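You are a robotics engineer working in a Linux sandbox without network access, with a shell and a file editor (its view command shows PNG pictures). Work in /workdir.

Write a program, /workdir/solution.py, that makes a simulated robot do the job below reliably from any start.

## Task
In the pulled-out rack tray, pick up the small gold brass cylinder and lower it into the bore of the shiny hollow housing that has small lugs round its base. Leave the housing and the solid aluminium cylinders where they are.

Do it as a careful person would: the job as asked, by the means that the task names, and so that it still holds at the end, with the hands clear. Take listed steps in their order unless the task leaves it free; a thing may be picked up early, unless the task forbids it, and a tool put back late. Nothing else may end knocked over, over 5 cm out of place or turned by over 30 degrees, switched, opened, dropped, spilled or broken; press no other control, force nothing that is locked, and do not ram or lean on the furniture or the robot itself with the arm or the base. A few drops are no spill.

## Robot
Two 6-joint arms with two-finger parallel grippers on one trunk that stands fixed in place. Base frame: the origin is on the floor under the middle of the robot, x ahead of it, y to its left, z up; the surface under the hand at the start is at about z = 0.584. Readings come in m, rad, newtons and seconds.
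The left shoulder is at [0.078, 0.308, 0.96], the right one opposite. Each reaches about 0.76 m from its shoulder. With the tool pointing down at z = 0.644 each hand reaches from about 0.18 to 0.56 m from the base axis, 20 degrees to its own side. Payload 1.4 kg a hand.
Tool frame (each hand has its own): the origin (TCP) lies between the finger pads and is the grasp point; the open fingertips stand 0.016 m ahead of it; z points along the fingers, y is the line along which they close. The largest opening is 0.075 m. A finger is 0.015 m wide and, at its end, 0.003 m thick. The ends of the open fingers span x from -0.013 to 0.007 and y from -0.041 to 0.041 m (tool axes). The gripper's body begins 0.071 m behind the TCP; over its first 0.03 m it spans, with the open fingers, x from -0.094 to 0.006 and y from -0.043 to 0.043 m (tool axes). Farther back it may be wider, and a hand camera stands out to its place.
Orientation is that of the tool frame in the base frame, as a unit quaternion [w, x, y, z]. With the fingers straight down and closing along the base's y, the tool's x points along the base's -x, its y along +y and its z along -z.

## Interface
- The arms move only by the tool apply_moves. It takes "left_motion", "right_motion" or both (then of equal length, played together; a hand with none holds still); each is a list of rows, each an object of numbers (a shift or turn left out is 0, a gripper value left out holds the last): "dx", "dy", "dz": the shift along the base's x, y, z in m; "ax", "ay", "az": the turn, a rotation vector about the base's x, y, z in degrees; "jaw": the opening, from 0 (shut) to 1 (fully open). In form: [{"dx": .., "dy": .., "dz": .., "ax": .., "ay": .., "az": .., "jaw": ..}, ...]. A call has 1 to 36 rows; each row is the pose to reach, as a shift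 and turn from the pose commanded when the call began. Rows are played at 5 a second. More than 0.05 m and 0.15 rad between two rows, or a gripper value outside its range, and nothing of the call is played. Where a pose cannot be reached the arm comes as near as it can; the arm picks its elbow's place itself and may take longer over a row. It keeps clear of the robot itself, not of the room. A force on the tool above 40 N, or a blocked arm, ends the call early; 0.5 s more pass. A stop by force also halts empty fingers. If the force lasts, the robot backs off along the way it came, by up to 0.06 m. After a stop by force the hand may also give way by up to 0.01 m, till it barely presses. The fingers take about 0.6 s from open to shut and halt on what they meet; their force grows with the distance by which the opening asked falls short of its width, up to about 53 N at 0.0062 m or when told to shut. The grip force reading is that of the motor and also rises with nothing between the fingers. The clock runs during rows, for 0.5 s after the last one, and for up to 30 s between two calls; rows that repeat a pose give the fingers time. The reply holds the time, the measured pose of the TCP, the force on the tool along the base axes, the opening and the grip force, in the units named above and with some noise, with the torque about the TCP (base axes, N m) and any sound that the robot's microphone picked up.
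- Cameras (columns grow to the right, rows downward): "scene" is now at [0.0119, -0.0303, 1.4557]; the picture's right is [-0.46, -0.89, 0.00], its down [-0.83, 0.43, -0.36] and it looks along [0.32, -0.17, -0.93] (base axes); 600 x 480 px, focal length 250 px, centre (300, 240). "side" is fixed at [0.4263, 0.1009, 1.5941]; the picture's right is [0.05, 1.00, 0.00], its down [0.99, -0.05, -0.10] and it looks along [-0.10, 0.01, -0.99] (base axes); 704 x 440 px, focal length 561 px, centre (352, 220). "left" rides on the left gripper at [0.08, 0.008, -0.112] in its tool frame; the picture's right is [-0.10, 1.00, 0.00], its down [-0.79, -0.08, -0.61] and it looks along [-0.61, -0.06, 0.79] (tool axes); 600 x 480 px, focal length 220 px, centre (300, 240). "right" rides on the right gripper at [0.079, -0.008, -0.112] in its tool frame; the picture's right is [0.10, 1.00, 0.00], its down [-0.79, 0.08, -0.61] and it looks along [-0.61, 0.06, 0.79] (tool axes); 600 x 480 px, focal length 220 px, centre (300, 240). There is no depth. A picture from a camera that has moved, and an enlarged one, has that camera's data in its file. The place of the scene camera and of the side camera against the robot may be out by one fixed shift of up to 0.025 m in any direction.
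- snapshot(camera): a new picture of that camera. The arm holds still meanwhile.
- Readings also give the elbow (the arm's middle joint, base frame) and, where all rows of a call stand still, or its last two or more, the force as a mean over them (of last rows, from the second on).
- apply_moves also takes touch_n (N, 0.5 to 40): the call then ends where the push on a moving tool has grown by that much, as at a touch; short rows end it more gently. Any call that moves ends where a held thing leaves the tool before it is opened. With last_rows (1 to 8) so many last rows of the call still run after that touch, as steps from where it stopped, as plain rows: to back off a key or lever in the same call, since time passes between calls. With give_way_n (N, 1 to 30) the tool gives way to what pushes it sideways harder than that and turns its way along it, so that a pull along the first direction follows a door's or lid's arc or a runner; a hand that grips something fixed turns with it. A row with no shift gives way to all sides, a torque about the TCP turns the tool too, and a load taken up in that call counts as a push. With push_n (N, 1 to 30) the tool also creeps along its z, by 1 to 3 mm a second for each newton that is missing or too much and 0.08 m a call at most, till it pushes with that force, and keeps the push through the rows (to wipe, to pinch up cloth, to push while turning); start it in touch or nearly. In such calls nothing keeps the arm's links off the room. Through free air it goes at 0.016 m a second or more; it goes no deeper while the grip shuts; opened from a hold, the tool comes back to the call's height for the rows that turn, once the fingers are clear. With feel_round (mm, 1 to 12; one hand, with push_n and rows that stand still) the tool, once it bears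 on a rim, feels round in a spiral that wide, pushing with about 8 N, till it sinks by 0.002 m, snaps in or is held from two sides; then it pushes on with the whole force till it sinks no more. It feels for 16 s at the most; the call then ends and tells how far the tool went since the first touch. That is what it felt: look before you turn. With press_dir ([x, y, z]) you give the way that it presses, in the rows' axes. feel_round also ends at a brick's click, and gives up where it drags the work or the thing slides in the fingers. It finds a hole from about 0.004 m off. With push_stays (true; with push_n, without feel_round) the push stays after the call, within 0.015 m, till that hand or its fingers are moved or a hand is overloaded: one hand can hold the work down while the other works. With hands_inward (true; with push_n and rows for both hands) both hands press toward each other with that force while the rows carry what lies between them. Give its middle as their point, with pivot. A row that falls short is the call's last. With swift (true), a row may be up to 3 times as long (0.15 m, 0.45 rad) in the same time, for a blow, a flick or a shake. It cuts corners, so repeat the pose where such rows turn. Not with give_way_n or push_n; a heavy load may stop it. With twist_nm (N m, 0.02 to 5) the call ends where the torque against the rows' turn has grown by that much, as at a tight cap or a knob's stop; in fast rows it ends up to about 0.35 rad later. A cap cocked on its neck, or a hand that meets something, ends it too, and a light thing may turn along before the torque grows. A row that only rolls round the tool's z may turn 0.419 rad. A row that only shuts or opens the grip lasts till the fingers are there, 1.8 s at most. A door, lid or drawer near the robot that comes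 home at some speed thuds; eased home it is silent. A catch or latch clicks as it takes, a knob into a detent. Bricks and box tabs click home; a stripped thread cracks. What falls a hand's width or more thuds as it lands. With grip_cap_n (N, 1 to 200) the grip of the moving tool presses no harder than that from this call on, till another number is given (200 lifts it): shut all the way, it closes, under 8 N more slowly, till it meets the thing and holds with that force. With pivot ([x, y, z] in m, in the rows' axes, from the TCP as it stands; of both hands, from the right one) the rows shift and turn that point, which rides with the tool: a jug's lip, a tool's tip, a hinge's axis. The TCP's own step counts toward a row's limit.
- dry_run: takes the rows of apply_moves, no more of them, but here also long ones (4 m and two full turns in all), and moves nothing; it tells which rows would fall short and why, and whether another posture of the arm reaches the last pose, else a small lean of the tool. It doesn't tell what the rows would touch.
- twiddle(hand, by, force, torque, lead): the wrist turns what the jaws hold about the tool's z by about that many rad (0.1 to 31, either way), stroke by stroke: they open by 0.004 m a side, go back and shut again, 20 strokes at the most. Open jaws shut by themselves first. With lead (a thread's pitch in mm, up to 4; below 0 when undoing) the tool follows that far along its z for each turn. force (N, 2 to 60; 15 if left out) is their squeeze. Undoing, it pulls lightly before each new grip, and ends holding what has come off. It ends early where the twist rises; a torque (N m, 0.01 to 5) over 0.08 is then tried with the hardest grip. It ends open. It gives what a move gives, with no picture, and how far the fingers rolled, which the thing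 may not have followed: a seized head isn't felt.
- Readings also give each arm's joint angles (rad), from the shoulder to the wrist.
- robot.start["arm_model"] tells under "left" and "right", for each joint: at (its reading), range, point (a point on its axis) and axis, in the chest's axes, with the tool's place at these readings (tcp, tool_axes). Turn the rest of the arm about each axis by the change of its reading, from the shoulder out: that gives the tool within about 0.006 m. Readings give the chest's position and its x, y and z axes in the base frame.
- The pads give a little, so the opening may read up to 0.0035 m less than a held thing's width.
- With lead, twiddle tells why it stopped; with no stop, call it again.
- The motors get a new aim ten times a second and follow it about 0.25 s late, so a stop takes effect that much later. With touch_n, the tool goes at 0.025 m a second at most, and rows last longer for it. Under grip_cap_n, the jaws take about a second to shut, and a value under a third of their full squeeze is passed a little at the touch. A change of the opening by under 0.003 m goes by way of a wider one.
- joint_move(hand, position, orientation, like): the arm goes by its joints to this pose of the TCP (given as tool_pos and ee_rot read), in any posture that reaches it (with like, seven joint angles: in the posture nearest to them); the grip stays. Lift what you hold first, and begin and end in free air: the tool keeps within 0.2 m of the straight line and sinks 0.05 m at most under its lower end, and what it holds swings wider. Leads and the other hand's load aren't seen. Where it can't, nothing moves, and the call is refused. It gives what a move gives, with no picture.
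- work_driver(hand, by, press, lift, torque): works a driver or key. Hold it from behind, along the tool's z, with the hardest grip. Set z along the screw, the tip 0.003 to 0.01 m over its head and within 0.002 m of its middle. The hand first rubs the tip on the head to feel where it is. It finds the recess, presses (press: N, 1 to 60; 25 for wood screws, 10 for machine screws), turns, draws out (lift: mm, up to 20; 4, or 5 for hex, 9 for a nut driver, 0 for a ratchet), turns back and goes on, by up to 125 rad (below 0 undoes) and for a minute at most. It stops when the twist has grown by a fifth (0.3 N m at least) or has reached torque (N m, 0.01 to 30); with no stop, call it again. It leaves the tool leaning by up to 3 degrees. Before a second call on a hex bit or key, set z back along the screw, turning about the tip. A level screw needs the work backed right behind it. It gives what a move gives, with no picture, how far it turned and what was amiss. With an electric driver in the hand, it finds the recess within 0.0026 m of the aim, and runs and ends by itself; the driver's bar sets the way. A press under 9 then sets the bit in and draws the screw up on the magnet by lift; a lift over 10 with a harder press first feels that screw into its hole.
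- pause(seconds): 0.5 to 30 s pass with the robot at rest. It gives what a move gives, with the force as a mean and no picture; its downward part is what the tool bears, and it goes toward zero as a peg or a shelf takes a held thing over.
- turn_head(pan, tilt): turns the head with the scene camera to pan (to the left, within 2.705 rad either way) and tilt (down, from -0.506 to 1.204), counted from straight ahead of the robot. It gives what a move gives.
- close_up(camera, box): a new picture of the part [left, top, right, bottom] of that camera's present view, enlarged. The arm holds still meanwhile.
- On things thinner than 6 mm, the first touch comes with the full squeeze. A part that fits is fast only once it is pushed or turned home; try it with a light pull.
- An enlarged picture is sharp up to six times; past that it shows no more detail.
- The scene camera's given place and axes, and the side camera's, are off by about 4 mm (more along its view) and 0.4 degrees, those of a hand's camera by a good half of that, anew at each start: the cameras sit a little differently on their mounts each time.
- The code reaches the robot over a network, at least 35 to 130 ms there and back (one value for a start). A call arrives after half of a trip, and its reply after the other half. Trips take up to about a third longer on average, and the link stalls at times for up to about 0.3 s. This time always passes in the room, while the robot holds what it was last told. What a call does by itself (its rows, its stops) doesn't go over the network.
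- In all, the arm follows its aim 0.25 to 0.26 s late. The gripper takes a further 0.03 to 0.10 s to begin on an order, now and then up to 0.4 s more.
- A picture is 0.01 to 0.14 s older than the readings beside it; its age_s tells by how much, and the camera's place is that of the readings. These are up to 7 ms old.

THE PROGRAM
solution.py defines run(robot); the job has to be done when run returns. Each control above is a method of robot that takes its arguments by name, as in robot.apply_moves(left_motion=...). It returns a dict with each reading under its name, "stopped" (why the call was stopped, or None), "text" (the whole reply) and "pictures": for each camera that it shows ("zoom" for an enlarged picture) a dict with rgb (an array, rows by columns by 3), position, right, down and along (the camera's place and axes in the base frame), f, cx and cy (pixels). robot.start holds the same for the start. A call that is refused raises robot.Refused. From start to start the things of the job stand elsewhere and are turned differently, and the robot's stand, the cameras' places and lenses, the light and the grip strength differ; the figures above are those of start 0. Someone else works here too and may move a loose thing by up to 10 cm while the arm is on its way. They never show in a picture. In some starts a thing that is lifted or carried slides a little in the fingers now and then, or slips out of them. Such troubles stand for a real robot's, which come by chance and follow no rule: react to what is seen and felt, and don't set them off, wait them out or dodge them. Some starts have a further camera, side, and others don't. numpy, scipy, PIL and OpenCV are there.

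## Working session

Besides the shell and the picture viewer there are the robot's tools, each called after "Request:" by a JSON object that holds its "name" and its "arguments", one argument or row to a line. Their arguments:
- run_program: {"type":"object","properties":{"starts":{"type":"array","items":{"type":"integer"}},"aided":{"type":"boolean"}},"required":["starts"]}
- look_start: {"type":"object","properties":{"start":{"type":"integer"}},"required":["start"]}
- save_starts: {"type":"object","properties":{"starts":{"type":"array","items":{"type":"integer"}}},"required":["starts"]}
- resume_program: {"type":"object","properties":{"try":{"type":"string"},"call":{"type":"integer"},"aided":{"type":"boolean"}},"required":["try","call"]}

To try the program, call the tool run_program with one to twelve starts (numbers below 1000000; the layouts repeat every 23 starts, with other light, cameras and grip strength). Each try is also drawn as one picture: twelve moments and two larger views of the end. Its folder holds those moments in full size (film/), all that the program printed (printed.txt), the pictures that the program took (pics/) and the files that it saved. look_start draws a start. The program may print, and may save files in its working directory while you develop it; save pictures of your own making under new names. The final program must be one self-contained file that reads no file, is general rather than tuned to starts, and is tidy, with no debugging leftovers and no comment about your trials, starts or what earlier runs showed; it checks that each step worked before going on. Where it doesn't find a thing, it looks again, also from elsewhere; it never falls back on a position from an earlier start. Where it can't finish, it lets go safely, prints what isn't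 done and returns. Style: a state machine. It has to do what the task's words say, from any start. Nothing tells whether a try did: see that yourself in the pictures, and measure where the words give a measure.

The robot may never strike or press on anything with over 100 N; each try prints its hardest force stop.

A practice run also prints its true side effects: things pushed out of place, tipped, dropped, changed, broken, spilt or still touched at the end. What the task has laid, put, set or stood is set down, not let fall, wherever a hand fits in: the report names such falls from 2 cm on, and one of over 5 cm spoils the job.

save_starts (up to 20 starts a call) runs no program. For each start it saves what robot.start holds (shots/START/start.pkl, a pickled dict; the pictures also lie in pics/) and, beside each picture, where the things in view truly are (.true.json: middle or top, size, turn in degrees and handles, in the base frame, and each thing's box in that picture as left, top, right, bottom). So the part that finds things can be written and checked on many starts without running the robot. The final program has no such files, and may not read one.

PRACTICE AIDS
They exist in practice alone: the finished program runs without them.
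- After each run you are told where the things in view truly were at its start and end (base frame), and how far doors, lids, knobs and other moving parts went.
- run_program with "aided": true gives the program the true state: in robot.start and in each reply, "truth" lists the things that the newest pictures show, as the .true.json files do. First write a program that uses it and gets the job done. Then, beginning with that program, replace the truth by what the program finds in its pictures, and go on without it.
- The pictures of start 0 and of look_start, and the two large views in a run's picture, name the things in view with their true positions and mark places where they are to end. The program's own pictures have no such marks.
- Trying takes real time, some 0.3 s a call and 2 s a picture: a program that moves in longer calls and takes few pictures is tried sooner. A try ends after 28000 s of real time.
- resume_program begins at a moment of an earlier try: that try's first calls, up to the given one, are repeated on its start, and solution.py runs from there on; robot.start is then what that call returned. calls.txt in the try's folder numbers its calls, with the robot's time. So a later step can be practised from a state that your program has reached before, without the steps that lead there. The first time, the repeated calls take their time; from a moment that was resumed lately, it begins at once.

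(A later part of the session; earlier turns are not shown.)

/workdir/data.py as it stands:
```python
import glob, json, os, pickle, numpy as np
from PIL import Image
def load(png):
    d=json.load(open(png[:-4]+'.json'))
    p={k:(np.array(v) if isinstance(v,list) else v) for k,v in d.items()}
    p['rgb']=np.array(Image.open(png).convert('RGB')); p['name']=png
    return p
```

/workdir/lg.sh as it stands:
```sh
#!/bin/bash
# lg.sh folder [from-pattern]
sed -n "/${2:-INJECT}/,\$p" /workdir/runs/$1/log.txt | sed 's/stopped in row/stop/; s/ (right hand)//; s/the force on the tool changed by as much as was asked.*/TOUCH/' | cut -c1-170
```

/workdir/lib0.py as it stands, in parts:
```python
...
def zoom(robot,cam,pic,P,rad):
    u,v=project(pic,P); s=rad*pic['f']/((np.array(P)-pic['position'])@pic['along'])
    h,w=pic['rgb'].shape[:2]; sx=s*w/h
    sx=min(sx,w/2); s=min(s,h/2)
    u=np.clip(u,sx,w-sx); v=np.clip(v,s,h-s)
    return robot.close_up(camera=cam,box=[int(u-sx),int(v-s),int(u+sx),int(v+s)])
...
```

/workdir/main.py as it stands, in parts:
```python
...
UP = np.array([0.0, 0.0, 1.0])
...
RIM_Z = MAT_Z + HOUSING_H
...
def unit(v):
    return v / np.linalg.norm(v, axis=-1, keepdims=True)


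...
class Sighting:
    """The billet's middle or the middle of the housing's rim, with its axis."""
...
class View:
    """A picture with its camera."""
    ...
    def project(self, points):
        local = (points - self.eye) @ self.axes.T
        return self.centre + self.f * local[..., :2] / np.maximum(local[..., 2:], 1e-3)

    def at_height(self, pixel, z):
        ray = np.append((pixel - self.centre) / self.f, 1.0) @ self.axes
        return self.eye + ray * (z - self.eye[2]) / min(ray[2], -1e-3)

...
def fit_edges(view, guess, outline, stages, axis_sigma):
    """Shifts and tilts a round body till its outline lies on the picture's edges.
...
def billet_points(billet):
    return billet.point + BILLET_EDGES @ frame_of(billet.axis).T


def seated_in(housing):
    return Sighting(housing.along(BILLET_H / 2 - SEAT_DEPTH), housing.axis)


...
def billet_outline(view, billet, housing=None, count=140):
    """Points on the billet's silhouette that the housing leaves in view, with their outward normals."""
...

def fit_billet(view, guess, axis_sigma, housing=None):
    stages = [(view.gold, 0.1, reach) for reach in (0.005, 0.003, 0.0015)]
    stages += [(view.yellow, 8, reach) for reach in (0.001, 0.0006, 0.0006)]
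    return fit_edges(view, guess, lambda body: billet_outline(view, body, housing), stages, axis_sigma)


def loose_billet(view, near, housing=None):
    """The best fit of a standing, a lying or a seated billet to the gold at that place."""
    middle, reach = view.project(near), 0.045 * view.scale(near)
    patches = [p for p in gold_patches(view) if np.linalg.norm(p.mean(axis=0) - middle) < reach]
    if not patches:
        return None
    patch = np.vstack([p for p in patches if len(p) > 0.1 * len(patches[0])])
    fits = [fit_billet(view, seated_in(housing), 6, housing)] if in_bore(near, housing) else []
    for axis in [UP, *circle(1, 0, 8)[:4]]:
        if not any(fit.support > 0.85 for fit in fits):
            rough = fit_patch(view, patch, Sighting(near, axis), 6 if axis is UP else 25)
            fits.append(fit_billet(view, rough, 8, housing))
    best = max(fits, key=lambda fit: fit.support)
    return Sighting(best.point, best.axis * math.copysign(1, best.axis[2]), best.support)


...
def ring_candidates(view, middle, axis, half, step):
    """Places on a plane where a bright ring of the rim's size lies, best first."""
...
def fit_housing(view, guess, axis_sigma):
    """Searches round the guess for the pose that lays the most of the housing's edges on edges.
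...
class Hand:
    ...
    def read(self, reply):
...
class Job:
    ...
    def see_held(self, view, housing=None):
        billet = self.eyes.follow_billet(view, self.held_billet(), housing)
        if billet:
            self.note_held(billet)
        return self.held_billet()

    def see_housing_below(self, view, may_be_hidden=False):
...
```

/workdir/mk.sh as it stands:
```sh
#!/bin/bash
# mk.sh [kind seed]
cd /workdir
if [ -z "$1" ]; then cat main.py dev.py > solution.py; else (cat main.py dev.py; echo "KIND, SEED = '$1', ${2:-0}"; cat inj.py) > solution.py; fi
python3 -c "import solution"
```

View /workdir/v/m.png

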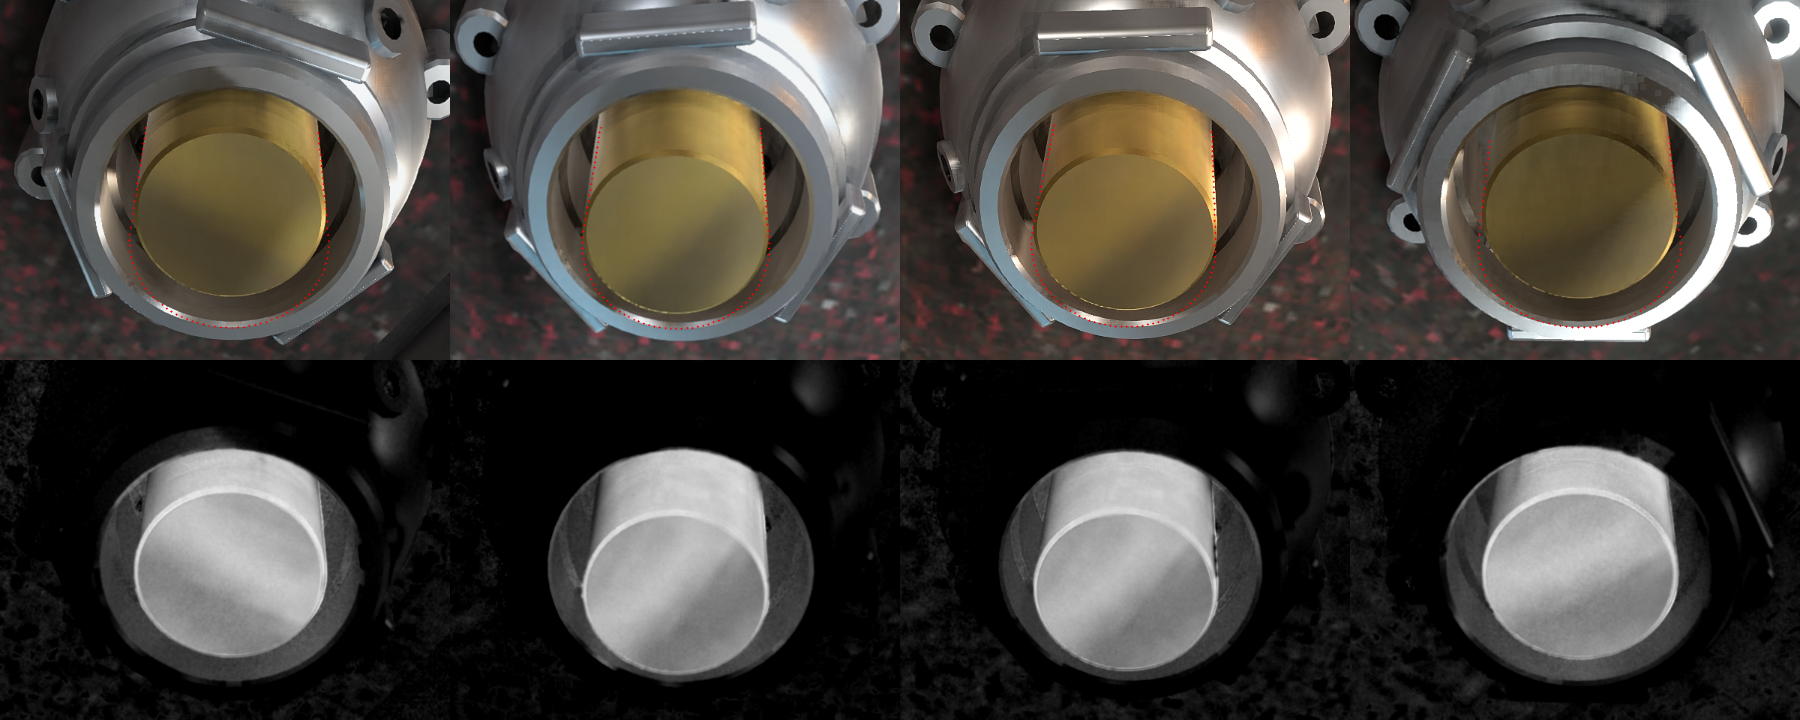

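```bash
cd /workdir && cat > t19.py <<'E'
import glob, sys, numpy as np, pickle
import main
from main import *
from data import load
cases=[('runs/044_start213', ['104_right','105_zoom','106_zoom']),('runs/044_start213', ['153_right','154_zoom','155_zoom']),('runs/044_start213', ['158_right','159_zoom','160_zoom']),('runs/044_start213', ['164_right','165_zoom','166_zoom'])]
for d in sorted(glob.glob('runs/02[4-9]_*')+glob.glob('runs/03*')+glob.glob('runs/04*')):
    ps=sorted(p.split('/')[-1][:-4] for p in glob.glob(d+'/pics/*.png'))
    if len(ps)>6 and 'zoom' in ps[-1] and 'zoom' in ps[-2] and 'zoom' not in ps[-3]: cases.append((d,ps[-3:]))
def fit(view, guess, sig, housing, floors, reaches):
    stages = [(np.maximum(view.gold, fl), 0.1, reach) for fl,reach in zip(floors,reaches)]
    stages += [(view.yellow, 8, reach) for reach in (0.001, 0.0006, 0.0006)]
    return fit_edges(view, guess, lambda body: billet_outline(view, body, housing), stages, sig)
V=[((-9,-9,-9),(0.005,0.003,0.0015)),((0.13,0.13,-9),(0.005,0.003,0.0015)),((0.17,0.17,-9),(0.005,0.003,0.0015)),((0.19,0.19,-9),(0.005,0.003,0.0015)),((0.17,0.17,0.17,-9),(0.008,0.005,0.003,0.0015))]
R=[]
for d,ps in cases:
    zh,zb=[View('right',load(f'{d}/pics/{p}.png')) for p in ps[1:]]
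    rings=ring_candidates(zh,zh.at_height(zh.size/2, RIM_Z),UP,0.03,0.001)
    if not rings: continue
    h=fit_housing(zh,rings[0],3)
    fs=[fit(zb,seated_in(h),3,h,*v) for v in V]
    R.append([(s.support,1e3*(s.point-seated_in(h).point)@h.axis) for s in fs])
    if min(s.support for s in fs)<0.8: print(d[5:],'h %.2f'%h.support,' | '.join('%.2f dz %5.1f'%r for r in R[-1]))
R=np.array(R); print(len(R),R[...,0].mean(0),(np.abs(R[...,1]+0.8)>2).sum(0))
E
python3 t19.py
```

```text
044_start213 h 0.69 0.65 dz  10.5 | 1.00 dz  -0.2 | 1.00 dz  -0.2 | 1.00 dz  -0.2 | 1.00 dz  -0.2
044_start213 h 0.68 0.47 dz   7.1 | 1.00 dz  -0.4 | 1.00 dz  -0.4 | 1.00 dz  -0.4 | 1.00 dz  -0.4
044_start213 h 0.64 0.67 dz   4.9 | 1.00 dz  -0.9 | 1.00 dz  -0.9 | 1.00 dz  -0.9 | 1.00 dz  -0.9
044_start213 h 0.64 0.64 dz   5.8 | 1.00 dz  -1.0 | 1.00 dz  -1.0 | 1.00 dz  -1.0 | 1.00 dz  -1.0
024_start57 h 0.66 0.68 dz   1.9 | 0.90 dz  -0.5 | 0.90 dz  -0.5 | 0.90 dz  -0.5 | 0.90 dz  -0.5
024_start69 h 0.69 0.69 dz   4.1 | 1.00 dz  -0.0 | 1.00 dz  -0.0 | 1.00 dz  -0.0 | 1.00 dz  -0.0
024_start70 h 0.72 0.77 dz  -1.8 | 0.77 dz  -1.8 | 0.77 dz  -1.8 | 0.76 dz  -1.8 | 0.77 dz  -1.8
034_start95 h 0.57 0.54 dz   8.7 | 0.96 dz  -1.4 | 0.96 dz  -1.4 | 0.96 dz  -1.4 | 0.96 dz  -1.4
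036_start126 h 0.67 0.67 dz   3.2 | 1.00 dz  -0.7 | 1.00 dz  -0.7 | 1.00 dz  -0.7 | 1.00 dz  -0.7
044_start218 h 0.68 0.65 dz   2.3 | 0.95 dz  -1.3 | 0.95 dz  -1.3 | 0.95 dz  -1.3 | 0.95 dz  -1.3
80 [0.90936696 0.94915806 0.94864386 0.94895961 0.94876977] [9 0 0 0 0]
```

```bash
cd /workdir && cat > t20.py <<'E'
import glob, sys, numpy as np, re, random
import main
from main import *
from data import load
def mk(floor):
    def fit(view, guess, sig, housing=None):
        stages = [(np.maximum(view.gold, floor), 0.1, reach) for reach in (0.005,0.003)]+[(view.gold,0.1,0.0015)]
        stages += [(view.yellow, 8, reach) for reach in (0.001, 0.0006, 0.0006)]
        return fit_edges(view, guess, lambda body: billet_outline(view, body, housing), stages, sig)
    return fit
old,new=mk(-9),mk(0.15)
rng=np.random.default_rng(0); R=[]
dirs=sorted(glob.glob('runs/03[456]_*')+glob.glob('runs/04*'))
for d in dirs:
    log=open(d+'/log.txt').read() if glob.glob(d+'/log.txt') else ''
    fits=[(np.array(eval(m.group(2)))/1e3, unit(np.array(eval(m.group(3)))), float(m.group(4))) for m in re.finditer(r'(find_billet|follow_billet) \w+ p(\[.*?\]) ax(\[.*?\]) sup ([\d.]+)',log)]
    zs=sorted(glob.glob(d+'/pics/*zoom.png')); random.Random(1).shuffle(zs)
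    n=0
    for z in zs[:14]:
        v=View('right',load(z))
        best=None
        for p,a,s in fits:
            px=v.project(billet_points(Sighting(p,a)))
            e=np.linalg.norm((px.min(0)+px.max(0))/2-v.size/2)
            fill=np.max((px.max(0)-px.min(0))/v.size)
            if e<40 and 0.4<fill<0.85 and p[2]>0.66 or e<40 and 0.4<fill<0.85 and p[2]<0.62:
                if best is None or e<best[0]: best=(e,p,a)
        if best is None: continue
        ref=old(v,Sighting(*best[1:]),3)
        if ref.support<0.7: continue
        g=Sighting(ref.point+rng.normal(0,0.0025,3),unit(ref.axis+rng.normal(0,0.03,3)))
        a,b=old(v,g,3),new(v,g,3)
        R.append([ref.support,a.support,b.support,1e3*np.linalg.norm(a.point-ref.point),1e3*np.linalg.norm(b.point-ref.point)])
        if max(R[-1][3:])>2: print(z,np.round(R[-1],2))
R=np.array(R); print(len(R),R.mean(0),(R[:,3:]>2).sum(0))
E
time python3 t20.py
```

```text
runs/034_start98/pics/268_zoom.png [8.300e-01 8.300e-01 4.600e-01 1.000e-02 2.752e+01]
234 [0.91587302 0.91681929 0.91489621 0.08208711 0.20228827] [0 1]
real	2m20.859s
user	2m17.208s
sys	0m2.370s
```

View /workdir/runs/034_start98/pics/268_zoom.png

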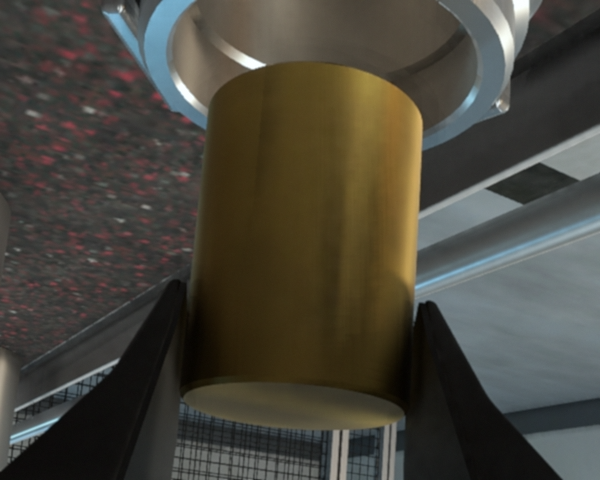

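```bash
cd /workdir && python3 - <<'E'
s=open('main.py').read()
old=s[s.index('def fit_billet('):s.index('def loose_billet(')]
new='''def fit_billet(view, guess, axis_sigma, housing=None):
    """Fits the billet's outline; at the housing, a poor fit is repeated without the faint gold that the bore mirrors."""
    fits = []
    for gold in (view.gold, np.maximum(view.gold, 0.15)):
        stages = [(gold, 0.1, 0.005), (gold, 0.1, 0.003), (view.gold, 0.1, 0.0015)]
        stages += [(view.yellow, 8, reach) for reach in (0.001, 0.0006, 0.0006)]
        fits.append(fit_edges(view, guess, lambda body: billet_outline(view, body, housing), stages, axis_sigma))
        if housing is None or fits[0].support > 0.85:
            break
    return max(fits, key=lambda fit: fit.support)


'''
new=new.replace("Fits the billet's outline; at the housing, a poor fit is repeated without the faint gold that the bore mirrors.","Fits the outline; at the housing, a poor fit is repeated without the faint gold that the bore mirrors.")
s=s.replace(old,new)
old='''            if billet:
                self.done = abs((billet.point - seated_in(housing).point) @ housing.axis) < 0.005
                break
'''
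new='''            self.done = bool(billet) and abs((billet.point - seated_in(housing).point) @ housing.axis) < 0.005
            if self.done or (billet and billet.support > 0.75):
                break
'''
assert old in s
s=s.replace(old,new)
open('main.py','w').write(s)
E
awk 'length>120' main.py; grep -n "def verify" -A 12 main.py; ./mk.sh
```

```text
1178:    def verify(self):
1179-        """Looks from above whether the billet stands on its seat."""
1180-        for view in chain([self.look()], self.views(LOW_LOOK_Z)):
1181-            housing = self.see_housing_below(view) if view.camera == self.hand.side else None
1182-            billet = housing and self.eyes.follow_billet(view, seated_in(housing), housing)
1183-            self.done = bool(billet) and abs((billet.point - seated_in(housing).point) @ housing.axis) < 0.005
1184-            if self.done or (billet and billet.support > 0.75):
1185-                break
1186-        return self.withdraw if self.done else self.survey
1187-
1188-    def give_up(self):
1189-        """Leaves the job unfinished, with nothing in the hand."""
1190-        return self.put_down if self.hand.holds_billet() else self.withdraw
```

Request:
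{"name": "run_program", "arguments": {
  "starts": [213,219,220,222,223,224,225,226,227,228,229,231],
  "aided": true
}}

```text
start 213: the program ran to its end; ended at 57 s after 79 calls; force stops 0; side effects: none; picture: runs/045_start213/film.png
truly, at the start (base frame, m): 40 x 55 mm brass billet middle [0.553, -0.051, 0.611], turned 87.0 degrees; machined housing middle [0.435, -0.083, 0.612], turned -44.0 degrees; plywood offcut middle [0.409, -0.618, 0.977], turned 180.0 degrees; 89 x 160 mm aluminium billet middle [0.504, -0.59, 0.841], turned -160.0 degrees; 120 x 57 mm aluminium disc middle [0.7, -0.145, 0.612], turned -175.0 degrees
truly, at the end (base frame, m): 40 x 55 mm brass billet middle [0.436, -0.082, 0.624], turned 89.0 degrees; machined housing middle [0.435, -0.083, 0.612], turned -44.0 degrees; 120 x 57 mm aluminium disc middle [0.7, -0.145, 0.612], turned -175.0 degrees; plywood offcut middle [0.409, -0.618, 0.977], turned 180.0 degrees; 89 x 160 mm aluminium billet middle [0.504, -0.59, 0.841], turned -160.0 degrees
truly, parts that move: upper middle rack drawer slides from 0 (shut) to 527 (open) mm: 527 at the start, 527 to 527 on the way, 527 at the end
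locate make_room survey plan approach grip lift carry align insert release verify withdraw

Done: the brass cylinder stands in the housing's bore.

start 219: the program ran to its end; ended at 119 s after 137 calls; force stops 0; side effects: none; picture: runs/045_start219/film.png
truly, at the start (base frame, m): 40 x 55 mm brass billet middle [0.424, -0.202, 0.611], turned 76.0 degrees; machined housing middle [0.284, -0.112, 0.612], turned -17.0 degrees; plywood offcut middle [0.409, -0.668, 0.977], turned -180.0 degrees; 89 x 160 mm aluminium billet middle [0.504, -0.64, 0.841], turned -160.0 degrees; 120 x 57 mm aluminium disc middle [0.578, -0.104, 0.612], turned -175.0 degrees
truly, at the end (base frame, m): 40 x 55 mm brass billet middle [0.282, -0.114, 0.623], turned 129.0 degrees; machined housing middle [0.284, -0.112, 0.612], turned -17.0 degrees; 120 x 57 mm aluminium disc middle [0.578, -0.104, 0.612], turned -175.0 degrees
truly, parts that move: upper middle rack drawer slides from 0 (shut) to 527 (open) mm: 527 at the start, 527 to 527 on the way, 527 at the end; upper middle drawer runner slides from 0 (shut) to 266 (open) mm: 263.5 at the start, 263.5 to 263.5 on the way, 263.5 at the end
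locate make_room survey plan approach plan approach grip lift carry survey plan approach grip lift carry survey plan approach grip lift carry align insert release verify withdraw
#42 stopped in row 10 (right hand): the held thing left the tool; the commanded pose is now the measured one
#78 stopped in row 10 (right hand): the held thing left the tool; the commanded pose is now the measured one
Done: the brass cylinder stands in the housing's bore.

start 220: the program ran to its end; ended at 83 s after 94 calls; force stops 0; side effects: none; picture: runs/045_start220/film.png
truly, at the start (base frame, m): 40 x 55 mm brass billet middle [0.502, -0.076, 0.611], turned 16.0 degrees; machined housing middle [0.3, -0.104, 0.612], turned 3.0 degrees; plywood offcut middle [0.409, -0.618, 0.977], turned 180.0 degrees; 89 x 160 mm aluminium billet middle [0.504, -0.59, 0.841], turned -160.0 degrees; 120 x 57 mm aluminium disc middle [0.607, -0.054, 0.612], turned -175.0 degrees
truly, at the end (base frame, m): 40 x 55 mm brass billet middle [0.301, -0.102, 0.623], turned 19.0 degrees; machined housing middle [0.3, -0.104, 0.612], turned 2.0 degrees; 120 x 57 mm aluminium disc middle [0.607, -0.054, 0.612], turned -175.0 degrees; plywood offcut middle [0.409, -0.618, 0.977], turned 180.0 degrees; 89 x 160 mm aluminium billet middle [0.504, -0.59, 0.841], turned -160.0 degrees
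truly, parts that move: upper middle rack drawer slides from 0 (shut) to 527 (open) mm: 527 at the start, 527 to 527 on the way, 527 at the end
locate make_room survey plan approach plan approach grip lift survey plan approach grip lift carry align insert release verify withdraw
#37 stopped in row 6 (right hand): the held thing left the tool; the commanded pose is now the measured one
Done: the brass cylinder stands in the housing's bore.

start 222: the program ran to its end; ended at 58 s after 67 calls; force stops 0; side effects: none; picture: runs/045_start222/film.png
truly, at the start (base frame, m): 40 x 55 mm brass billet middle [0.462, -0.262, 0.611], turned -132.0 degrees; machined housing middle [0.264, -0.159, 0.612], turned -56.0 degrees; plywood offcut middle [0.409, -0.668, 0.977], turned -180.0 degrees; 89 x 160 mm aluminium billet middle [0.504, -0.64, 0.841], turned -160.0 degrees
truly, at the end (base frame, m): 40 x 55 mm brass billet middle [0.266, -0.157, 0.623], turned -83.0 degrees; machined housing middle [0.264, -0.159, 0.612], turned -56.0 degrees; 120 x 57 mm aluminium disc middle [0.7, -0.217, 0.612], turned -175.0 degrees
truly, parts that move: upper middle rack drawer slides from 0 (shut) to 527 (open) mm: 527 at the start, 527 to 527 on the way, 527 at the end; upper middle drawer runner slides from 0 (shut) to 266 (open) mm: 263.5 at the start, 263.5 to 263.5 on the way, 263.5 at the end
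locate make_room survey plan approach grip lift carry align insert release verify withdraw

Done: the brass cylinder stands in the housing's bore.

start 223: the program ran to its end; ended at 85 s after 116 calls; force stops 0; side effects: none; picture: runs/045_start223/film.png
truly, at the start (base frame, m): 40 x 55 mm brass billet middle [0.594, -0.056, 0.611], turned 107.0 degrees; machined housing middle [0.397, -0.059, 0.612], turned 16.0 degrees; plywood offcut middle [0.409, -0.618, 0.977], turned 180.0 degrees; 89 x 160 mm aluminium billet middle [0.504, -0.59, 0.841], turned -160.0 degrees
truly, at the end (base frame, m): 40 x 55 mm brass billet middle [0.395, -0.059, 0.624], turned 117.0 degrees; machined housing middle [0.397, -0.059, 0.612], turned 16.0 degrees; 120 x 57 mm aluminium disc middle [0.7, -0.103, 0.612], turned -175.0 degrees; plywood offcut middle [0.409, -0.618, 0.977], turned 180.0 degrees
truly, parts that move: upper middle rack drawer slides from 0 (shut) to 527 (open) mm: 527 at the start, 527 to 527 on the way, 527 at the end
locate make_room survey plan approach survey plan approach grip lift carry align insert release verify withdraw

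Done: the brass cylinder stands in the housing's bore.

start 224: the program ran to its end; ended at 59 s after 66 calls; force stops 0; side effects: none; picture: runs/045_start224/film.png
truly, at the start (base frame, m): 40 x 55 mm brass billet middle [0.55, -0.251, 0.611], turned -66.0 degrees; machined housing middle [0.451, -0.143, 0.612], turned -105.0 degrees; 89 x 160 mm aluminium billet middle [0.504, -0.59, 0.841], turned -160.0 degrees; plywood offcut middle [0.409, -0.618, 0.977], turned 180.0 degrees; upper middle rack drawer middle [0.7, -0.256, 0.576], slid to 0.527 (shut 0.0, open 0.527)
truly, at the end (base frame, m): 40 x 55 mm brass billet middle [0.451, -0.143, 0.624], turned -51.0 degrees; machined housing middle [0.451, -0.143, 0.612], turned -105.0 degrees; 120 x 57 mm aluminium disc middle [0.7, -0.144, 0.612], turned -175.0 degrees; plywood offcut middle [0.409, -0.618, 0.977], turned 180.0 degrees
truly, parts that move: upper middle rack drawer slides from 0 (shut) to 527 (open) mm: 527 at the start, 527 to 527 on the way, 527 at the end; upper middle drawer runner slides from 0 (shut) to 266 (open) mm: 263.5 at the start, 263.5 to 263.5 on the way, 263.5 at the end
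locate make_room survey plan approach grip lift carry align insert release verify withdraw

Done: the brass cylinder stands in the housing's bore.

start 225: the program ran to its end; ended at 66 s after 93 calls; force stops 0; side effects: none; picture: runs/045_start225/film.png
truly, at the start (base frame, m): 40 x 55 mm brass billet middle [0.512, -0.231, 0.611], turned -118.0 degrees; machined housing middle [0.322, -0.145, 0.612], turned 24.0 degrees; plywood offcut middle [0.409, -0.668, 0.977], turned 180.0 degrees; 89 x 160 mm aluminium billet middle [0.504, -0.64, 0.841], turned -160.0 degrees; 114 x 57 mm aluminium disc middle [0.668, -0.373, 0.612], turned -23.0 degrees; 120 x 57 mm aluminium disc middle [0.568, -0.104, 0.612], turned -175.0 degrees
truly, at the end (base frame, m): 40 x 55 mm brass billet middle [0.321, -0.146, 0.624], turned -93.0 degrees; machined housing middle [0.322, -0.145, 0.612], turned 24.0 degrees; 120 x 57 mm aluminium disc middle [0.568, -0.104, 0.612], turned -175.0 degrees
truly, parts that move: upper middle rack drawer slides from 0 (shut) to 527 (open) mm: 527 at the start, 527 to 527 on the way, 527 at the end; upper middle drawer runner slides from 0 (shut) to 266 (open) mm: 263.5 at the start, 263.5 to 263.5 on the way, 263.5 at the end
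locate make_room survey plan approach plan approach plan approach grip lift carry align carry align insert release verify withdraw

Done: the brass cylinder stands in the housing's bore.

start 226: the program ran to its end; ended at 60 s after 71 calls; force stops 0; side effects: none; picture: runs/045_start226/film.png
truly, at the start (base frame, m): 40 x 55 mm brass billet middle [0.508, -0.132, 0.611], turned 52.0 degrees; machined housing middle [0.41, -0.272, 0.612], turned 56.0 degrees; plywood offcut middle [0.409, -0.668, 0.977], turned 180.0 degrees; 89 x 160 mm aluminium billet middle [0.504, -0.64, 0.841], turned -160.0 degrees
truly, at the end (base frame, m): 40 x 55 mm brass billet middle [0.41, -0.273, 0.624], turned 38.0 degrees; machined housing middle [0.41, -0.272, 0.612], turned 56.0 degrees; 120 x 57 mm aluminium disc middle [0.7, -0.138, 0.612], turned -175.0 degrees
truly, parts that move: upper middle rack drawer slides from 0 (shut) to 527 (open) mm: 527 at the start, 527 to 527 on the way, 527 at the end
locate make_room survey plan approach plan approach grip lift carry align insert release verify withdraw

Done: the brass cylinder stands in the housing's bore.

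start 227: the program ran to its end; ended at 56 s after 74 calls; force stops 0; side effects: none; picture: runs/045_start227/film.png
truly, at the start (base frame, m): 40 x 55 mm brass billet middle [0.48, -0.164, 0.611], turned -12.0 degrees; machined housing middle [0.292, -0.152, 0.612], turned 75.0 degrees; plywood offcut middle [0.459, -0.618, 0.977], turned 180.0 degrees; 89 x 160 mm aluminium billet middle [0.554, -0.59, 0.841], turned -160.0 degrees; 120 x 57 mm aluminium disc middle [0.646, -0.054, 0.612], turned -175.0 degrees
truly, at the end (base frame, m): 40 x 55 mm brass billet middle [0.294, -0.15, 0.624], turned 24.0 degrees; machined housing middle [0.292, -0.151, 0.612], turned 74.0 degrees; 120 x 57 mm aluminium disc middle [0.646, -0.054, 0.612], turned -175.0 degrees
truly, parts that move: upper middle rack drawer slides from 0 (shut) to 527 (open) mm: 527 at the start, 527 to 527 on the way, 527 at the end
locate make_room survey plan approach plan approach grip lift carry align insert release verify withdraw

Done: the brass cylinder stands in the housing's bore.

start 228: the program ran to its end; ended at 88 s after 209 calls; force stops 0; side effects: none; picture: runs/045_start228/film.png
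truly, at the start (base frame, m): 40 x 55 mm brass billet middle [0.626, -0.034, 0.611], turned 176.0 degrees; machined housing middle [0.316, -0.129, 0.612], turned 144.0 degrees; plywood offcut middle [0.409, -0.618, 0.977], turned 180.0 degrees; 89 x 160 mm aluminium billet middle [0.504, -0.59, 0.841], turned -160.0 degrees
truly, at the end (base frame, m): 40 x 55 mm brass billet middle [0.322, -0.126, 0.624], turned -154.0 degrees; machined housing middle [0.316, -0.129, 0.612], turned 144.0 degrees; 120 x 57 mm aluminium disc middle [0.7, -0.146, 0.612], turned -175.0 degrees; plywood offcut middle [0.409, -0.618, 0.977], turned 180.0 degrees; 89 x 160 mm aluminium billet middle [0.504, -0.59, 0.841], turned -160.0 degrees
truly, parts that move: upper middle rack drawer slides from 0 (shut) to 527 (open) mm: 527 at the start, 527 to 527 on the way, 527 at the end
locate make_room survey plan approach grip lift survey plan approach grip lift carry align insert release verify withdraw

Done: the brass cylinder stands in the housing's bore.

start 229: the program ran to its end; ended at 56 s after 64 calls; force stops 0; side effects: none; picture: runs/045_start229/film.png
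truly, at the start (base frame, m): 40 x 55 mm brass billet middle [0.533, -0.29, 0.611], turned -22.0 degrees; machined housing middle [0.339, -0.245, 0.612], turned 77.0 degrees; plywood offcut middle [0.409, -0.668, 0.977], turned -180.0 degrees; 89 x 160 mm aluminium billet middle [0.504, -0.64, 0.841], turned -160.0 degrees
truly, at the end (base frame, m): 40 x 55 mm brass billet middle [0.34, -0.245, 0.624], turned -12.0 degrees; machined housing middle [0.339, -0.245, 0.612], turned 77.0 degrees; 120 x 57 mm aluminium disc middle [0.7, -0.151, 0.612], turned -175.0 degrees
truly, parts that move: upper middle rack drawer slides from 0 (shut) to 527 (open) mm: 527 at the start, 527 to 527 on the way, 527 at the end; upper middle drawer runner slides from 0 (shut) to 266 (open) mm: 263.5 at the start, 263.5 to 263.5 on the way, 263.5 at the end
locate make_room survey plan approach grip lift carry align insert release verify withdraw

Done: the brass cylinder stands in the housing's bore.

start 231: the program ran to its end; ended at 76 s after 170 calls; force stops 0; side effects: none; picture: runs/045_start231/film.png
truly, at the start (base frame, m): 40 x 55 mm brass billet middle [0.427, -0.151, 0.611], turned -98.0 degrees; machined housing middle [0.232, -0.109, 0.612], turned 75.0 degrees; plywood offcut middle [0.409, -0.618, 0.977], turned 180.0 degrees; 89 x 160 mm aluminium billet middle [0.504, -0.59, 0.841], turned -160.0 degrees; 120 x 57 mm aluminium disc middle [0.643, -0.054, 0.612], turned -175.0 degrees
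truly, at the end (base frame, m): 40 x 55 mm brass billet middle [0.233, -0.107, 0.624], turned -53.0 degrees; machined housing middle [0.232, -0.109, 0.612], turned 75.0 degrees; 120 x 57 mm aluminium disc middle [0.643, -0.054, 0.612], turned -175.0 degrees; plywood offcut middle [0.409, -0.618, 0.977], turned 180.0 degrees; 89 x 160 mm aluminium billet middle [0.504, -0.59, 0.841], turned -160.0 degrees
truly, parts that move: upper middle rack drawer slides from 0 (shut) to 527 (open) mm: 527 at the start, 527 to 527 on the way, 527 at the end
locate make_room survey inspect plan approach grip lift carry align insert release verify withdraw

Done: the brass cylinder stands in the housing's bore.
```

```bash
cd /workdir && ./lg.sh 045_start225 '^plan' | head -80
```

```text
plan (call 9) 
  #14r t10.6 d[0.0, 0.0, 0.0] a[0.0, 0.0, 0.0]  -> [386.0, -349.3, 895.9] w0.0639 F[-0.3, -0.3, -0.5] 
  #16r t13.4 d[92.4, 118.6, -184.7] a[0.3, -12.1, 8.8]  -> [476.9, -232.6, 714.7] w0.0639 F[-2.9, -0.9, 1.9] 
approach (call 16) Grasp(heading=9.387087748843877, lean=12, by_ends=False)
    truth [([0.512, -0.231, 0.611], 0, -118.0), ([0.322, -0.145, 0.612], 0, 24.0)]
    find_billet right p[510.5, -233.6, 607.8] ax[2.0, 4.2, 57.1] sup 0.99
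plan (call 18) 
  #19r t14.6 d[0.0, 0.0, 6.5] a[0.0, 0.0, 0.0]  -> [477.0, -232.3, 715.2] w0.0639 F[0.1, 0.0, -0.7] 
  #24r t16.2 d[0.0, 0.0, 0.0] a[0.0, 0.0, 0.0]  -> [477.0, -232.3, 715.2] w0.0639 F[-1.3, -0.5, -0.3] 
  #26r t17.4 d[31.4, 4.4, -4.0] a[0.4, -0.1, -0.5]  -> [511.2, -227.4, 717.7] w0.0639 F[-9.5, -1.4, 2.2] 
approach (call 26) Grasp(heading=9.138149075345256, lean=12, by_ends=False)
    truth [([0.512, -0.231, 0.611], 0, -118.0), ([0.322, -0.145, 0.612], 0, 24.0)]
    find_billet right p[511.2, -237.3, 609.2] ax[1.7, 4.0, 57.1] sup 0.99
  #29r t19.4 d[-2.5, -3.2, -51.0] a[-3.6, 0.2, -0.1]  -> [506.7, -230.5, 666.9] w0.0639 F[-4.1, -0.4, 2.8] 
    truth [([0.462, -0.244, 0.611], 0, -117.0), ([0.322, -0.145, 0.612], 0, 24.0)]
    find_billet right p[463.6, -250.4, 612.1] ax[1.9, 4.1, 57.1] sup 0.99
plan (call 31) 
  #32r t21.4 d[0.0, 0.0, 54.4] a[0.0, 0.0, 0.0]  -> [506.5, -230.5, 711.7] w0.0639 F[4.0, 0.7, -2.9] 
  #37r t22.9 d[0.0, 0.0, 0.0] a[0.0, 0.0, 0.0]  -> [506.4, -230.5, 711.8] w0.0639 F[4.9, 0.1, -2.3] 
  #39r t24.1 d[-46.7, -17.6, -0.6] a[3.1, -0.3, -1.5]  -> [459.3, -247.2, 712.5] w0.0639 F[4.0, 1.1, -2.7] 
approach (call 39) Grasp(heading=7.39207318882703, lean=12, by_ends=False)
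    truth [([0.462, -0.244, 0.611], 0, -117.0), ([0.322, -0.145, 0.612], 0, 24.0)]
    find_billet right p[460.5, -250.7, 608.8] ax[1.9, 4.0, 57.1] sup 0.99
  #42r t26.0 d[-1.1, 3.0, -45.7] a[-2.9, -0.8, 0.4]  -> [462.4, -244.5, 675.8] w0.0639 F[-0.8, -0.8, 2.0] 
  #43r t26.9 d[-4.2, 0.3, -9.0] a[-0.9, 1.0, -0.3]  -> [455.0, -245.0, 664.8] w0.0639 F[-2.6, -1.6, 1.5] 
    truth [([0.462, -0.244, 0.611], 0, -117.0), ([0.322, -0.145, 0.612], 0, 24.0)]
    find_billet right p[461.5, -246.0, 608.8] ax[2.2, 4.2, 57.1] sup 0.99
  #46r t29.0 d[2.7, 2.3, -27.2] a[0.1, -0.5, 0.0] T -> [457.8, -242.6, 638.1] w0.0639 F[-1.0, -0.9, 3.1] 
    truth [([0.462, -0.244, 0.611], 0, -117.0), ([0.322, -0.145, 0.612], 0, 24.0)]
    find_billet right p[462.9, -244.4, 608.6] ax[2.7, 4.3, 57.1] sup 0.99
grip (call 48) 
  #49r t30.9 d[0.0, 0.0, 0.0] a[0.0, 0.0, 0.0]  -> [459.9, -243.3, 638.3] w0.0395 F[-0.4, -0.6, 2.6] 
lift (call 49) 
  #50r t32.6 d[18.2, 2.5, 32.5] a[0.5, -3.4, 0.0]  -> [457.1, -243.7, 647.6] w0.0395 F[2.3, -0.3, -8.3] 
  #51r t34.4 d[2.9, 0.4, 73.9] a[0.2, -0.4, -0.1]  -> [461.0, -242.9, 719.9] w0.0395 F[2.7, 0.8, -7.6] 
    truth [([0.462, -0.242, 0.692], 1, -117.0), ([0.322, -0.145, 0.612], 0, 24.0)]
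    follow_billet right p[463.8, -243.0, 690.3] ax[2.8, 4.7, 57.0] sup 0.93
    foot-rim [174.8, -81.5, 22.9] angle 5.5 held [3.4, 1.8, 29.5] [-26.4, 0.1, -96.5]
carry (call 53) 
  #58r t37.8 d[-184.2, 78.5, -9.8] a[2.6, 2.9, 43.3]  -> [284.5, -168.1, 722.7] w0.0395 F[2.9, 1.2, -7.8] 
align (call 58) 
    truth [([0.28, -0.161, 0.697], 3, -74.0), ([0.322, -0.145, 0.612], 0, 24.0)]
    follow_housing right p[325.6, -148.5, 634.9] ax[-0.3, 3.4, 57.2] sup 0.72
    follow_billet right p[285.2, -164.1, 692.9] ax[2.0, 3.0, 57.2] sup 0.84
    foot-rim [-41.3, -18.8, 29.8] angle 2.3 held [2.7, 2.1, 29.9] [-26.7, 0.5, -96.4]
carry (call 61) 
  #64r t40.6 d[37.8, 22.0, 2.6] a[1.0, 0.1, -19.7]  -> [322.1, -143.9, 728.2] w0.0395 F[-3.7, -0.4, -2.7] 
align (call 64) 
    truth [([0.319, -0.136, 0.703], 4, -92.0), ([0.322, -0.145, 0.612], 0, 24.0)]
    follow_housing right p[327.1, -154.8, 637.6] ax[-0.4, 3.9, 57.2] sup 0.73
    follow_billet right p[323.8, -140.7, 698.5] ax[1.6, 0.6, 57.3] sup 0.86
    foot-rim [-3.8, 11.6, 34.3] angle 3.8 held [3.7, 1.7, 29.7] [-25.7, -0.2, -96.6]
  #68r t43.6 d[1.9, -8.7, -22.3] a[-3.4, -2.0, -0.1]  -> [326.8, -152.4, 708.1] w0.0395 F[-0.4, -1.4, -2.6] 
  #69r t44.5 d[-3.0, 0.2, -2.2] a[-0.2, -0.0, 0.6]  -> [323.3, -152.6, 705.3] w0.0395 F[0.4, -0.6, -3.7] 
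    truth [([0.322, -0.146, 0.679], 1, -93.0), ([0.322, -0.145, 0.612], 0, 24.0)]
    follow_housing right p[325.3, -152.6, 637.6] ax[-0.2, 4.2, 57.1] sup 0.74
    follow_billet right p[325.9, -150.7, 676.2] ax[-0.2, 3.8, 57.2] sup 0.84
    foot-rim [0.7, -0.7, 11.0] angle 0.4 held [3.4, 2.1, 29.1] [-25.4, -0.3, -96.7]
insert (call 72) 
  #73r t47.9 d[0.0, 0.0, -26.0] a[0.0, 0.0, 0.0] T -> [319.8, -153.8, 679.4] w0.0395 F[-1.7, -1.5, -2.4] 
    truth [([0.319, -0.148, 0.653], 1, -93.0), ([0.322, -0.145, 0.612], 0, 24.0)]
    follow_housing right p[325.4, -150.3, 637.1] ax[-0.3, 4.1, 57.2] sup 0.72
    follow_billet right p[323.3, -151.4, 649.3] ax[0.6, 4.4, 57.1] sup 0.76
    foot-rim [-2.5, -2.1, -15.5] angle 1.0 held [2.4, 2.1, 30.3] [-26.4, -0.2, -96.4]
  #77r t50.3 d[2.6, 2.2, -1.8] a[0.0, -0.0, 0.0]  -> [322.8, -151.8, 677.1] w0.0395 F[-1.0, -2.7, -3.2] 
    truth [([0.321, -0.146, 0.651], 1, -93.0), ([0.322, -0.145, 0.612], 0, 24.0)]
    follow_housing right p[325.9, -150.2, 637.1] ax[-0.1, 4.3, 57.1] sup 0.73
    follow_billet right p[326.1, -149.7, 647.2] ax[0.6, 4.6, 57.1] sup 0.71
    foot-rim [-0.2, -0.4, -17.4] angle 0.8 held [2.8, 1.9, 30.0] [-27.0, 0.2, -96.3]
  #81r t54.2 d[0.0, 0.0, -46.6] a[0.0, 0.0, 0.0] T -> [322.5, -152.3, 649.6] w0.0395 F[-1.0, -0.2, -0.9] stop 10: TOUCH
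    truth [([0.321, -0.146, 0.624], 1, -93.0), ([0.322, -0.145, 0.612], 0, 24.0)]
    follow_housing right p[325.1, -148.9, 636.9] ax[0.1, 4.4, 57.1] sup 0.62
    follow_billet right p[324.8, -150.9, 620.2] ax[0.3, 4.5, 57.1] sup 0.81
    foot-rim [-0.3, -0.8, -44.3] angle 0.2 held [3.7, 1.8, 29.2] [-26.1, 0.6, -96.5]
release (call 84) 
  #85r t56.9 d[0.0, 0.0, 0.0] a[0.0, 0.0, 0.0]  -> [322.2, -151.8, 649.9] w0.0436 F[-1.4, 0.0, 1.0] 
  #86r t58.9 d[0.0, 0.0, 30.0] a[0.0, 0.0, 0.0]  -> [323.1, -151.4, 676.1] w0.0436 F[2.0, 0.5, -3.6] 
  #87r t60.4 d[0.0, 0.0, 0.0] a[0.0, 0.0, 0.0]  -> [321.1, -153.0, 676.1] w0.0746 F[0.7, 0.3, -3.4] 
  #88r t61.9 d[0.0, 0.0, 45.1] a[0.0, 0.0, 0.0]  -> [322.7, -152.1, 721.6] w0.0746 F[1.5, 1.5, -1.6] 
verify (call 88) 
```

```bash
cd /workdir && ./lg.sh 045_start228 '^plan' | head -100
```

```text
plan (call 10) 
  #72r t14.6 d[0.0, 0.0, 0.0] a[0.0, 0.0, 0.0]  -> [396.2, -170.4, 916.6] w0.0638 F[-3.8, -1.7, -1.2] 
  #74r t18.0 d[217.3, 119.9, -208.5] a[11.8, -31.8, 3.8]  -> [617.7, -52.1, 712.6] w0.0638 F[-7.4, -2.8, 2.0] 
approach (call 74) Grasp(heading=24.224728238764072, lean=34, by_ends=False)
    truth [([0.626, -0.034, 0.611], 0, 176.0), ([0.316, -0.129, 0.612], 0, 144.0)]
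    find_billet right p[626.2, -30.6, 613.4] ax[1.0, 0.5, 57.3] sup 1.00
  #77r t20.1 d[0.4, 17.9, -45.0] a[1.4, 0.4, 0.2]  -> [617.3, -34.1, 668.2] w0.0638 F[-9.2, -5.4, 3.9] 
    truth [([0.626, -0.034, 0.611], 0, 176.0), ([0.316, -0.129, 0.612], 0, 144.0)]
    find_billet right p[626.4, -28.9, 613.5] ax[1.5, 0.6, 57.3] sup 1.00
  #80r t22.2 d[0.5, 1.3, -29.1] a[0.2, 0.2, -0.2] T -> [618.9, -33.0, 638.6] w0.0638 F[-3.3, -2.5, 2.3] 
    truth [([0.626, -0.034, 0.611], 0, 176.0), ([0.316, -0.129, 0.612], 0, 144.0)]
    find_billet right p[627.5, -28.2, 613.3] ax[1.2, 0.5, 57.3] sup 1.00
grip (call 82) 
  #83r t24.1 d[0.0, 0.0, 0.0] a[0.0, 0.0, 0.0]  -> [619.2, -32.9, 638.1] w0.0393 F[-2.6, -0.9, 1.7] 
lift (call 83) 
  #84r t26.7 d[25.9, 12.3, 63.1] a[2.3, -4.8, 0.0]  -> [608.6, -37.3, 643.4] w0.0393 F[0.6, 0.1, -8.3] 
  #85r t28.6 d[11.1, 4.6, 76.6] a[1.3, -2.9, 0.2]  -> [656.8, -15.2, 778.3] w0.0001 F[2.6, 0.4, -0.5] 
survey (call 85) 
  #86r t30.4 d[0.0, 0.0, 0.0] a[0.0, 0.0, 0.0]  -> [655.2, -15.7, 776.9] w0.0749 F[-6.0, -2.1, 0.4] 
  #88r t34.0 d[-257.1, -155.0, 139.1] a[-16.7, 39.1, -3.2]  -> [400.2, -166.0, 908.1] w0.0749 F[5.3, 1.9, 0.5] 
  #89r t34.9 d[-2.1, -4.7, 7.9] a[-0.0, -0.5, -0.4]  -> [396.9, -171.5, 916.4] w0.0749 F[6.6, 3.1, 1.6] 
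    truth [([0.625, -0.033, 0.611], 0, 179.0), ([0.316, -0.129, 0.612], 0, 144.0)]
    find_housing right p[314.1, -137.6, 645.1] ax[1.2, 1.5, 57.3] sup 0.76
    find_billet right p[624.1, -47.9, 606.2] ax[1.7, 2.0, 57.2] sup 1.00
plan (call 95) 
  #157r t41.8 d[0.0, 0.0, 0.0] a[0.0, 0.0, 0.0]  -> [396.5, -172.4, 916.7] w0.064 F[2.4, 1.2, 0.3] 
  #159r t45.2 d[218.0, 120.4, -208.6] a[12.8, -31.6, 3.4]  -> [614.2, -58.0, 715.5] w0.064 F[-12.9, -6.8, 3.6] 
  #160r t46.2 d[0.3, 6.0, -7.4] a[-0.2, -0.0, 0.5]  -> [616.2, -49.3, 710.6] w0.064 F[5.3, 1.8, 0.5] 
approach (call 160) Grasp(heading=24.079028506381416, lean=34, by_ends=False)
    truth [([0.625, -0.033, 0.611], 0, 179.0), ([0.316, -0.129, 0.612], 0, 144.0)]
    find_billet right p[624.6, -29.1, 613.3] ax[1.2, 0.5, 57.3] sup 1.00
  #163r t48.1 d[0.5, 16.7, -43.1] a[-0.1, 1.1, -0.1]  -> [615.1, -32.3, 667.8] w0.064 F[-3.8, -2.1, 1.3] 
    truth [([0.625, -0.033, 0.611], 0, 179.0), ([0.316, -0.129, 0.612], 0, 144.0)]
    find_billet right p[625.1, -28.4, 613.6] ax[1.4, 0.7, 57.3] sup 1.00
  #166r t50.5 d[1.3, 0.1, -28.6] a[-0.1, -0.2, -0.5] T -> [617.4, -30.1, 638.4] w0.064 F[7.8, 3.0, -2.5] 
  #167r t51.2 d[-1.0, -2.1, 0.8] a[-0.2, -0.0, 0.1] T -> [612.3, -32.6, 631.6] w0.064 F[3.2, 2.2, -1.2] 
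    truth [([0.625, -0.033, 0.611], 0, 179.0), ([0.316, -0.129, 0.612], 0, 144.0)]
    find_billet right p[626.5, -27.8, 613.9] ax[1.2, 0.6, 57.3] sup 1.00
  #170r t52.6 d[4.6, 0.5, 8.1] a[0.0, -0.6, 0.2] T -> [613.3, -34.0, 632.7] w0.064 F[4.5, 2.0, -3.1] 
  #171r t53.5 d[3.6, 1.9, 7.0] a[0.5, -0.6, -0.1] T -> [617.3, -33.2, 638.9] w0.064 F[-6.2, -2.9, 0.2] 
    truth [([0.625, -0.033, 0.611], 0, 179.0), ([0.316, -0.129, 0.612], 0, 144.0)]
    find_billet right p[627.4, -28.9, 614.2] ax[1.0, 0.5, 57.3] sup 1.00
grip (call 173) 
  #174r t55.5 d[0.0, 0.0, 0.0] a[0.0, 0.0, 0.0]  -> [617.3, -32.9, 639.1] w0.0393 F[-1.0, -1.0, -0.1] 
lift (call 174) 
  #175r t58.0 d[25.8, 12.3, 62.8] a[2.3, -4.7, -0.0]  -> [612.9, -35.0, 655.7] w0.0393 F[3.6, 2.0, -9.3] 
  #176r t59.8 d[4.7, 2.2, 63.3] a[1.1, -2.4, -0.0]  -> [625.0, -30.7, 721.1] w0.0393 F[7.6, 3.1, -7.8] 
  #177r t60.9 d[-8.1, -2.3, -4.2] a[-0.2, 0.7, 0.1]  -> [613.5, -35.6, 714.4] w0.0393 F[-5.5, -3.5, -5.5] 
    truth [([0.619, -0.036, 0.685], 1, 179.0), ([0.316, -0.129, 0.612], 0, 144.0)]
    follow_billet right p[622.5, -30.9, 689.4] ax[1.4, 1.1, 57.3] sup 0.86
    foot-rim [307.6, 106.1, 21.9] angle 1.8 held [5.3, 0.8, 26.5] [-57.3, -0.1, -82.0]
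carry (call 179) 
  #184r t65.8 d[-319.2, -115.0, -33.0] a[-1.6, 1.2, 28.5]  -> [304.0, -148.6, 719.0] w0.0393 F[1.7, 0.2, -8.4] 
align (call 184) 
    truth [([0.309, -0.141, 0.695], 1, -154.0), ([0.316, -0.129, 0.612], 0, 144.0)]
    follow_housing right p[314.8, -128.8, 639.5] ax[1.4, 0.4, 57.3] sup 0.70
    follow_billet right p[309.9, -139.1, 694.4] ax[1.4, 0.0, 57.3] sup 0.86
    foot-rim [-6.2, -10.5, 27.2] angle 0.3 held [4.5, 0.8, 26.6] [-57.2, 0.3, -82.0]
  #188r t68.4 d[6.5, 11.0, -14.4] a[0.1, -0.0, 0.0]  -> [310.2, -136.3, 709.6] w0.0393 F[-0.1, -2.8, -1.5] 
  #189r t69.4 d[0.0, -1.9, -5.8] a[-0.6, 0.7, -0.9]  -> [311.0, -136.9, 705.0] w0.0393 F[-1.2, 0.4, -2.1] 
    truth [([0.316, -0.13, 0.678], 0, -154.0), ([0.316, -0.129, 0.612], 0, 144.0)]
    follow_housing right p[314.9, -128.8, 639.9] ax[1.3, 0.4, 57.3] sup 0.66
    follow_billet right p[316.2, -128.3, 677.5] ax[1.7, 0.3, 57.3] sup 0.89
    foot-rim [0.2, 0.2, 10.1] angle 0.4 held [7.3, 0.7, 28.4] [-58.3, 0.0, -81.2]
insert (call 192) 
  #193r t72.7 d[0.0, 0.0, -26.0] a[0.0, 0.0, 0.0] T -> [310.1, -137.6, 678.8] w0.0393 F[-0.9, -1.5, -3.1] 
    truth [([0.315, -0.13, 0.652], 0, -154.0), ([0.316, -0.129, 0.612], 0, 144.0)]
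    follow_housing right p[315.6, -127.9, 639.5] ax[1.5, 0.6, 57.3] sup 0.61
    follow_billet right p[316.2, -127.7, 651.0] ax[1.8, 0.4, 57.3] sup 0.83
    foot-rim [0.1, 0.1, -16.0] angle 0.3 held [6.2, 0.9, 29.5] [-58.5, -0.2, -81.1]
  #197r t76.7 d[0.0, 0.0, -48.0] a[0.0, 0.0, 0.0] T -> [316.5, -134.1, 649.9] w0.0393 F[0.7, 1.1, -0.9] stop 10: TOUCH
    truth [([0.322, -0.126, 0.624], 0, -154.0), ([0.316, -0.129, 0.612], 0, 144.0)]
    follow_housing right p[316.1, -128.0, 639.3] ax[1.4, 0.5, 57.3] sup 0.57
    follow_billet right p[322.3, -124.6, 622.3] ax[1.5, 1.2, 57.3] sup 0.73
    foot-rim [6.6, 3.1, -44.3] angle 0.7 held [7.1, 1.1, 28.9] [-60.8, 0.3, -79.4]
release (call 200) 
  #201r t79.3 d[0.0, 0.0, 0.0] a[0.0, 0.0, 0.0]  -> [316.2, -134.0, 649.8] w0.0436 F[-0.5, -0.2, -1.5] 
  #202r t81.2 d[0.0, 0.0, 30.0] a[0.0, 0.0, 0.0]  -> [314.7, -135.4, 679.1] w0.0436 F[0.6, 1.1, -3.8] 
  #203r t82.8 d[0.0, 0.0, 0.0] a[0.0, 0.0, 0.0]  -> [313.6, -136.2, 678.7] w0.0748 F[0.9, 0.2, -3.5] 
  #204r t84.2 d[0.0, 0.0, 39.3] a[0.0, 0.0, 0.0]  -> [316.4, -133.9, 718.7] w0.0748 F[1.2, 0.1, -3.3] 
verify (call 204) 
    truth [([0.322, -0.126, 0.624], 0, -154.0), ([0.316, -0.129, 0.612], 0, 144.0)]
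    follow_housing right p[313.7, -129.2, 640.0] ax[1.8, 0.6, 57.3] sup 0.68
    follow_billet right p[320.2, -125.5, 622.1] ax[2.0, 1.6, 57.2] sup 1.00
withdraw (call 207) 
  #209r t88.1 d[81.7, -36.8, 197.3] a[-21.8, 28.4, -29.3]  -> [394.3, -169.8, 916.8] w0.0748 F[-8.6, -2.4, -2.1] 
Done: the brass cylinder stands in the housing's bore.
```

```bash
cd /workdir && ./mk.sh tilt 1
```

```text
(no output)
```

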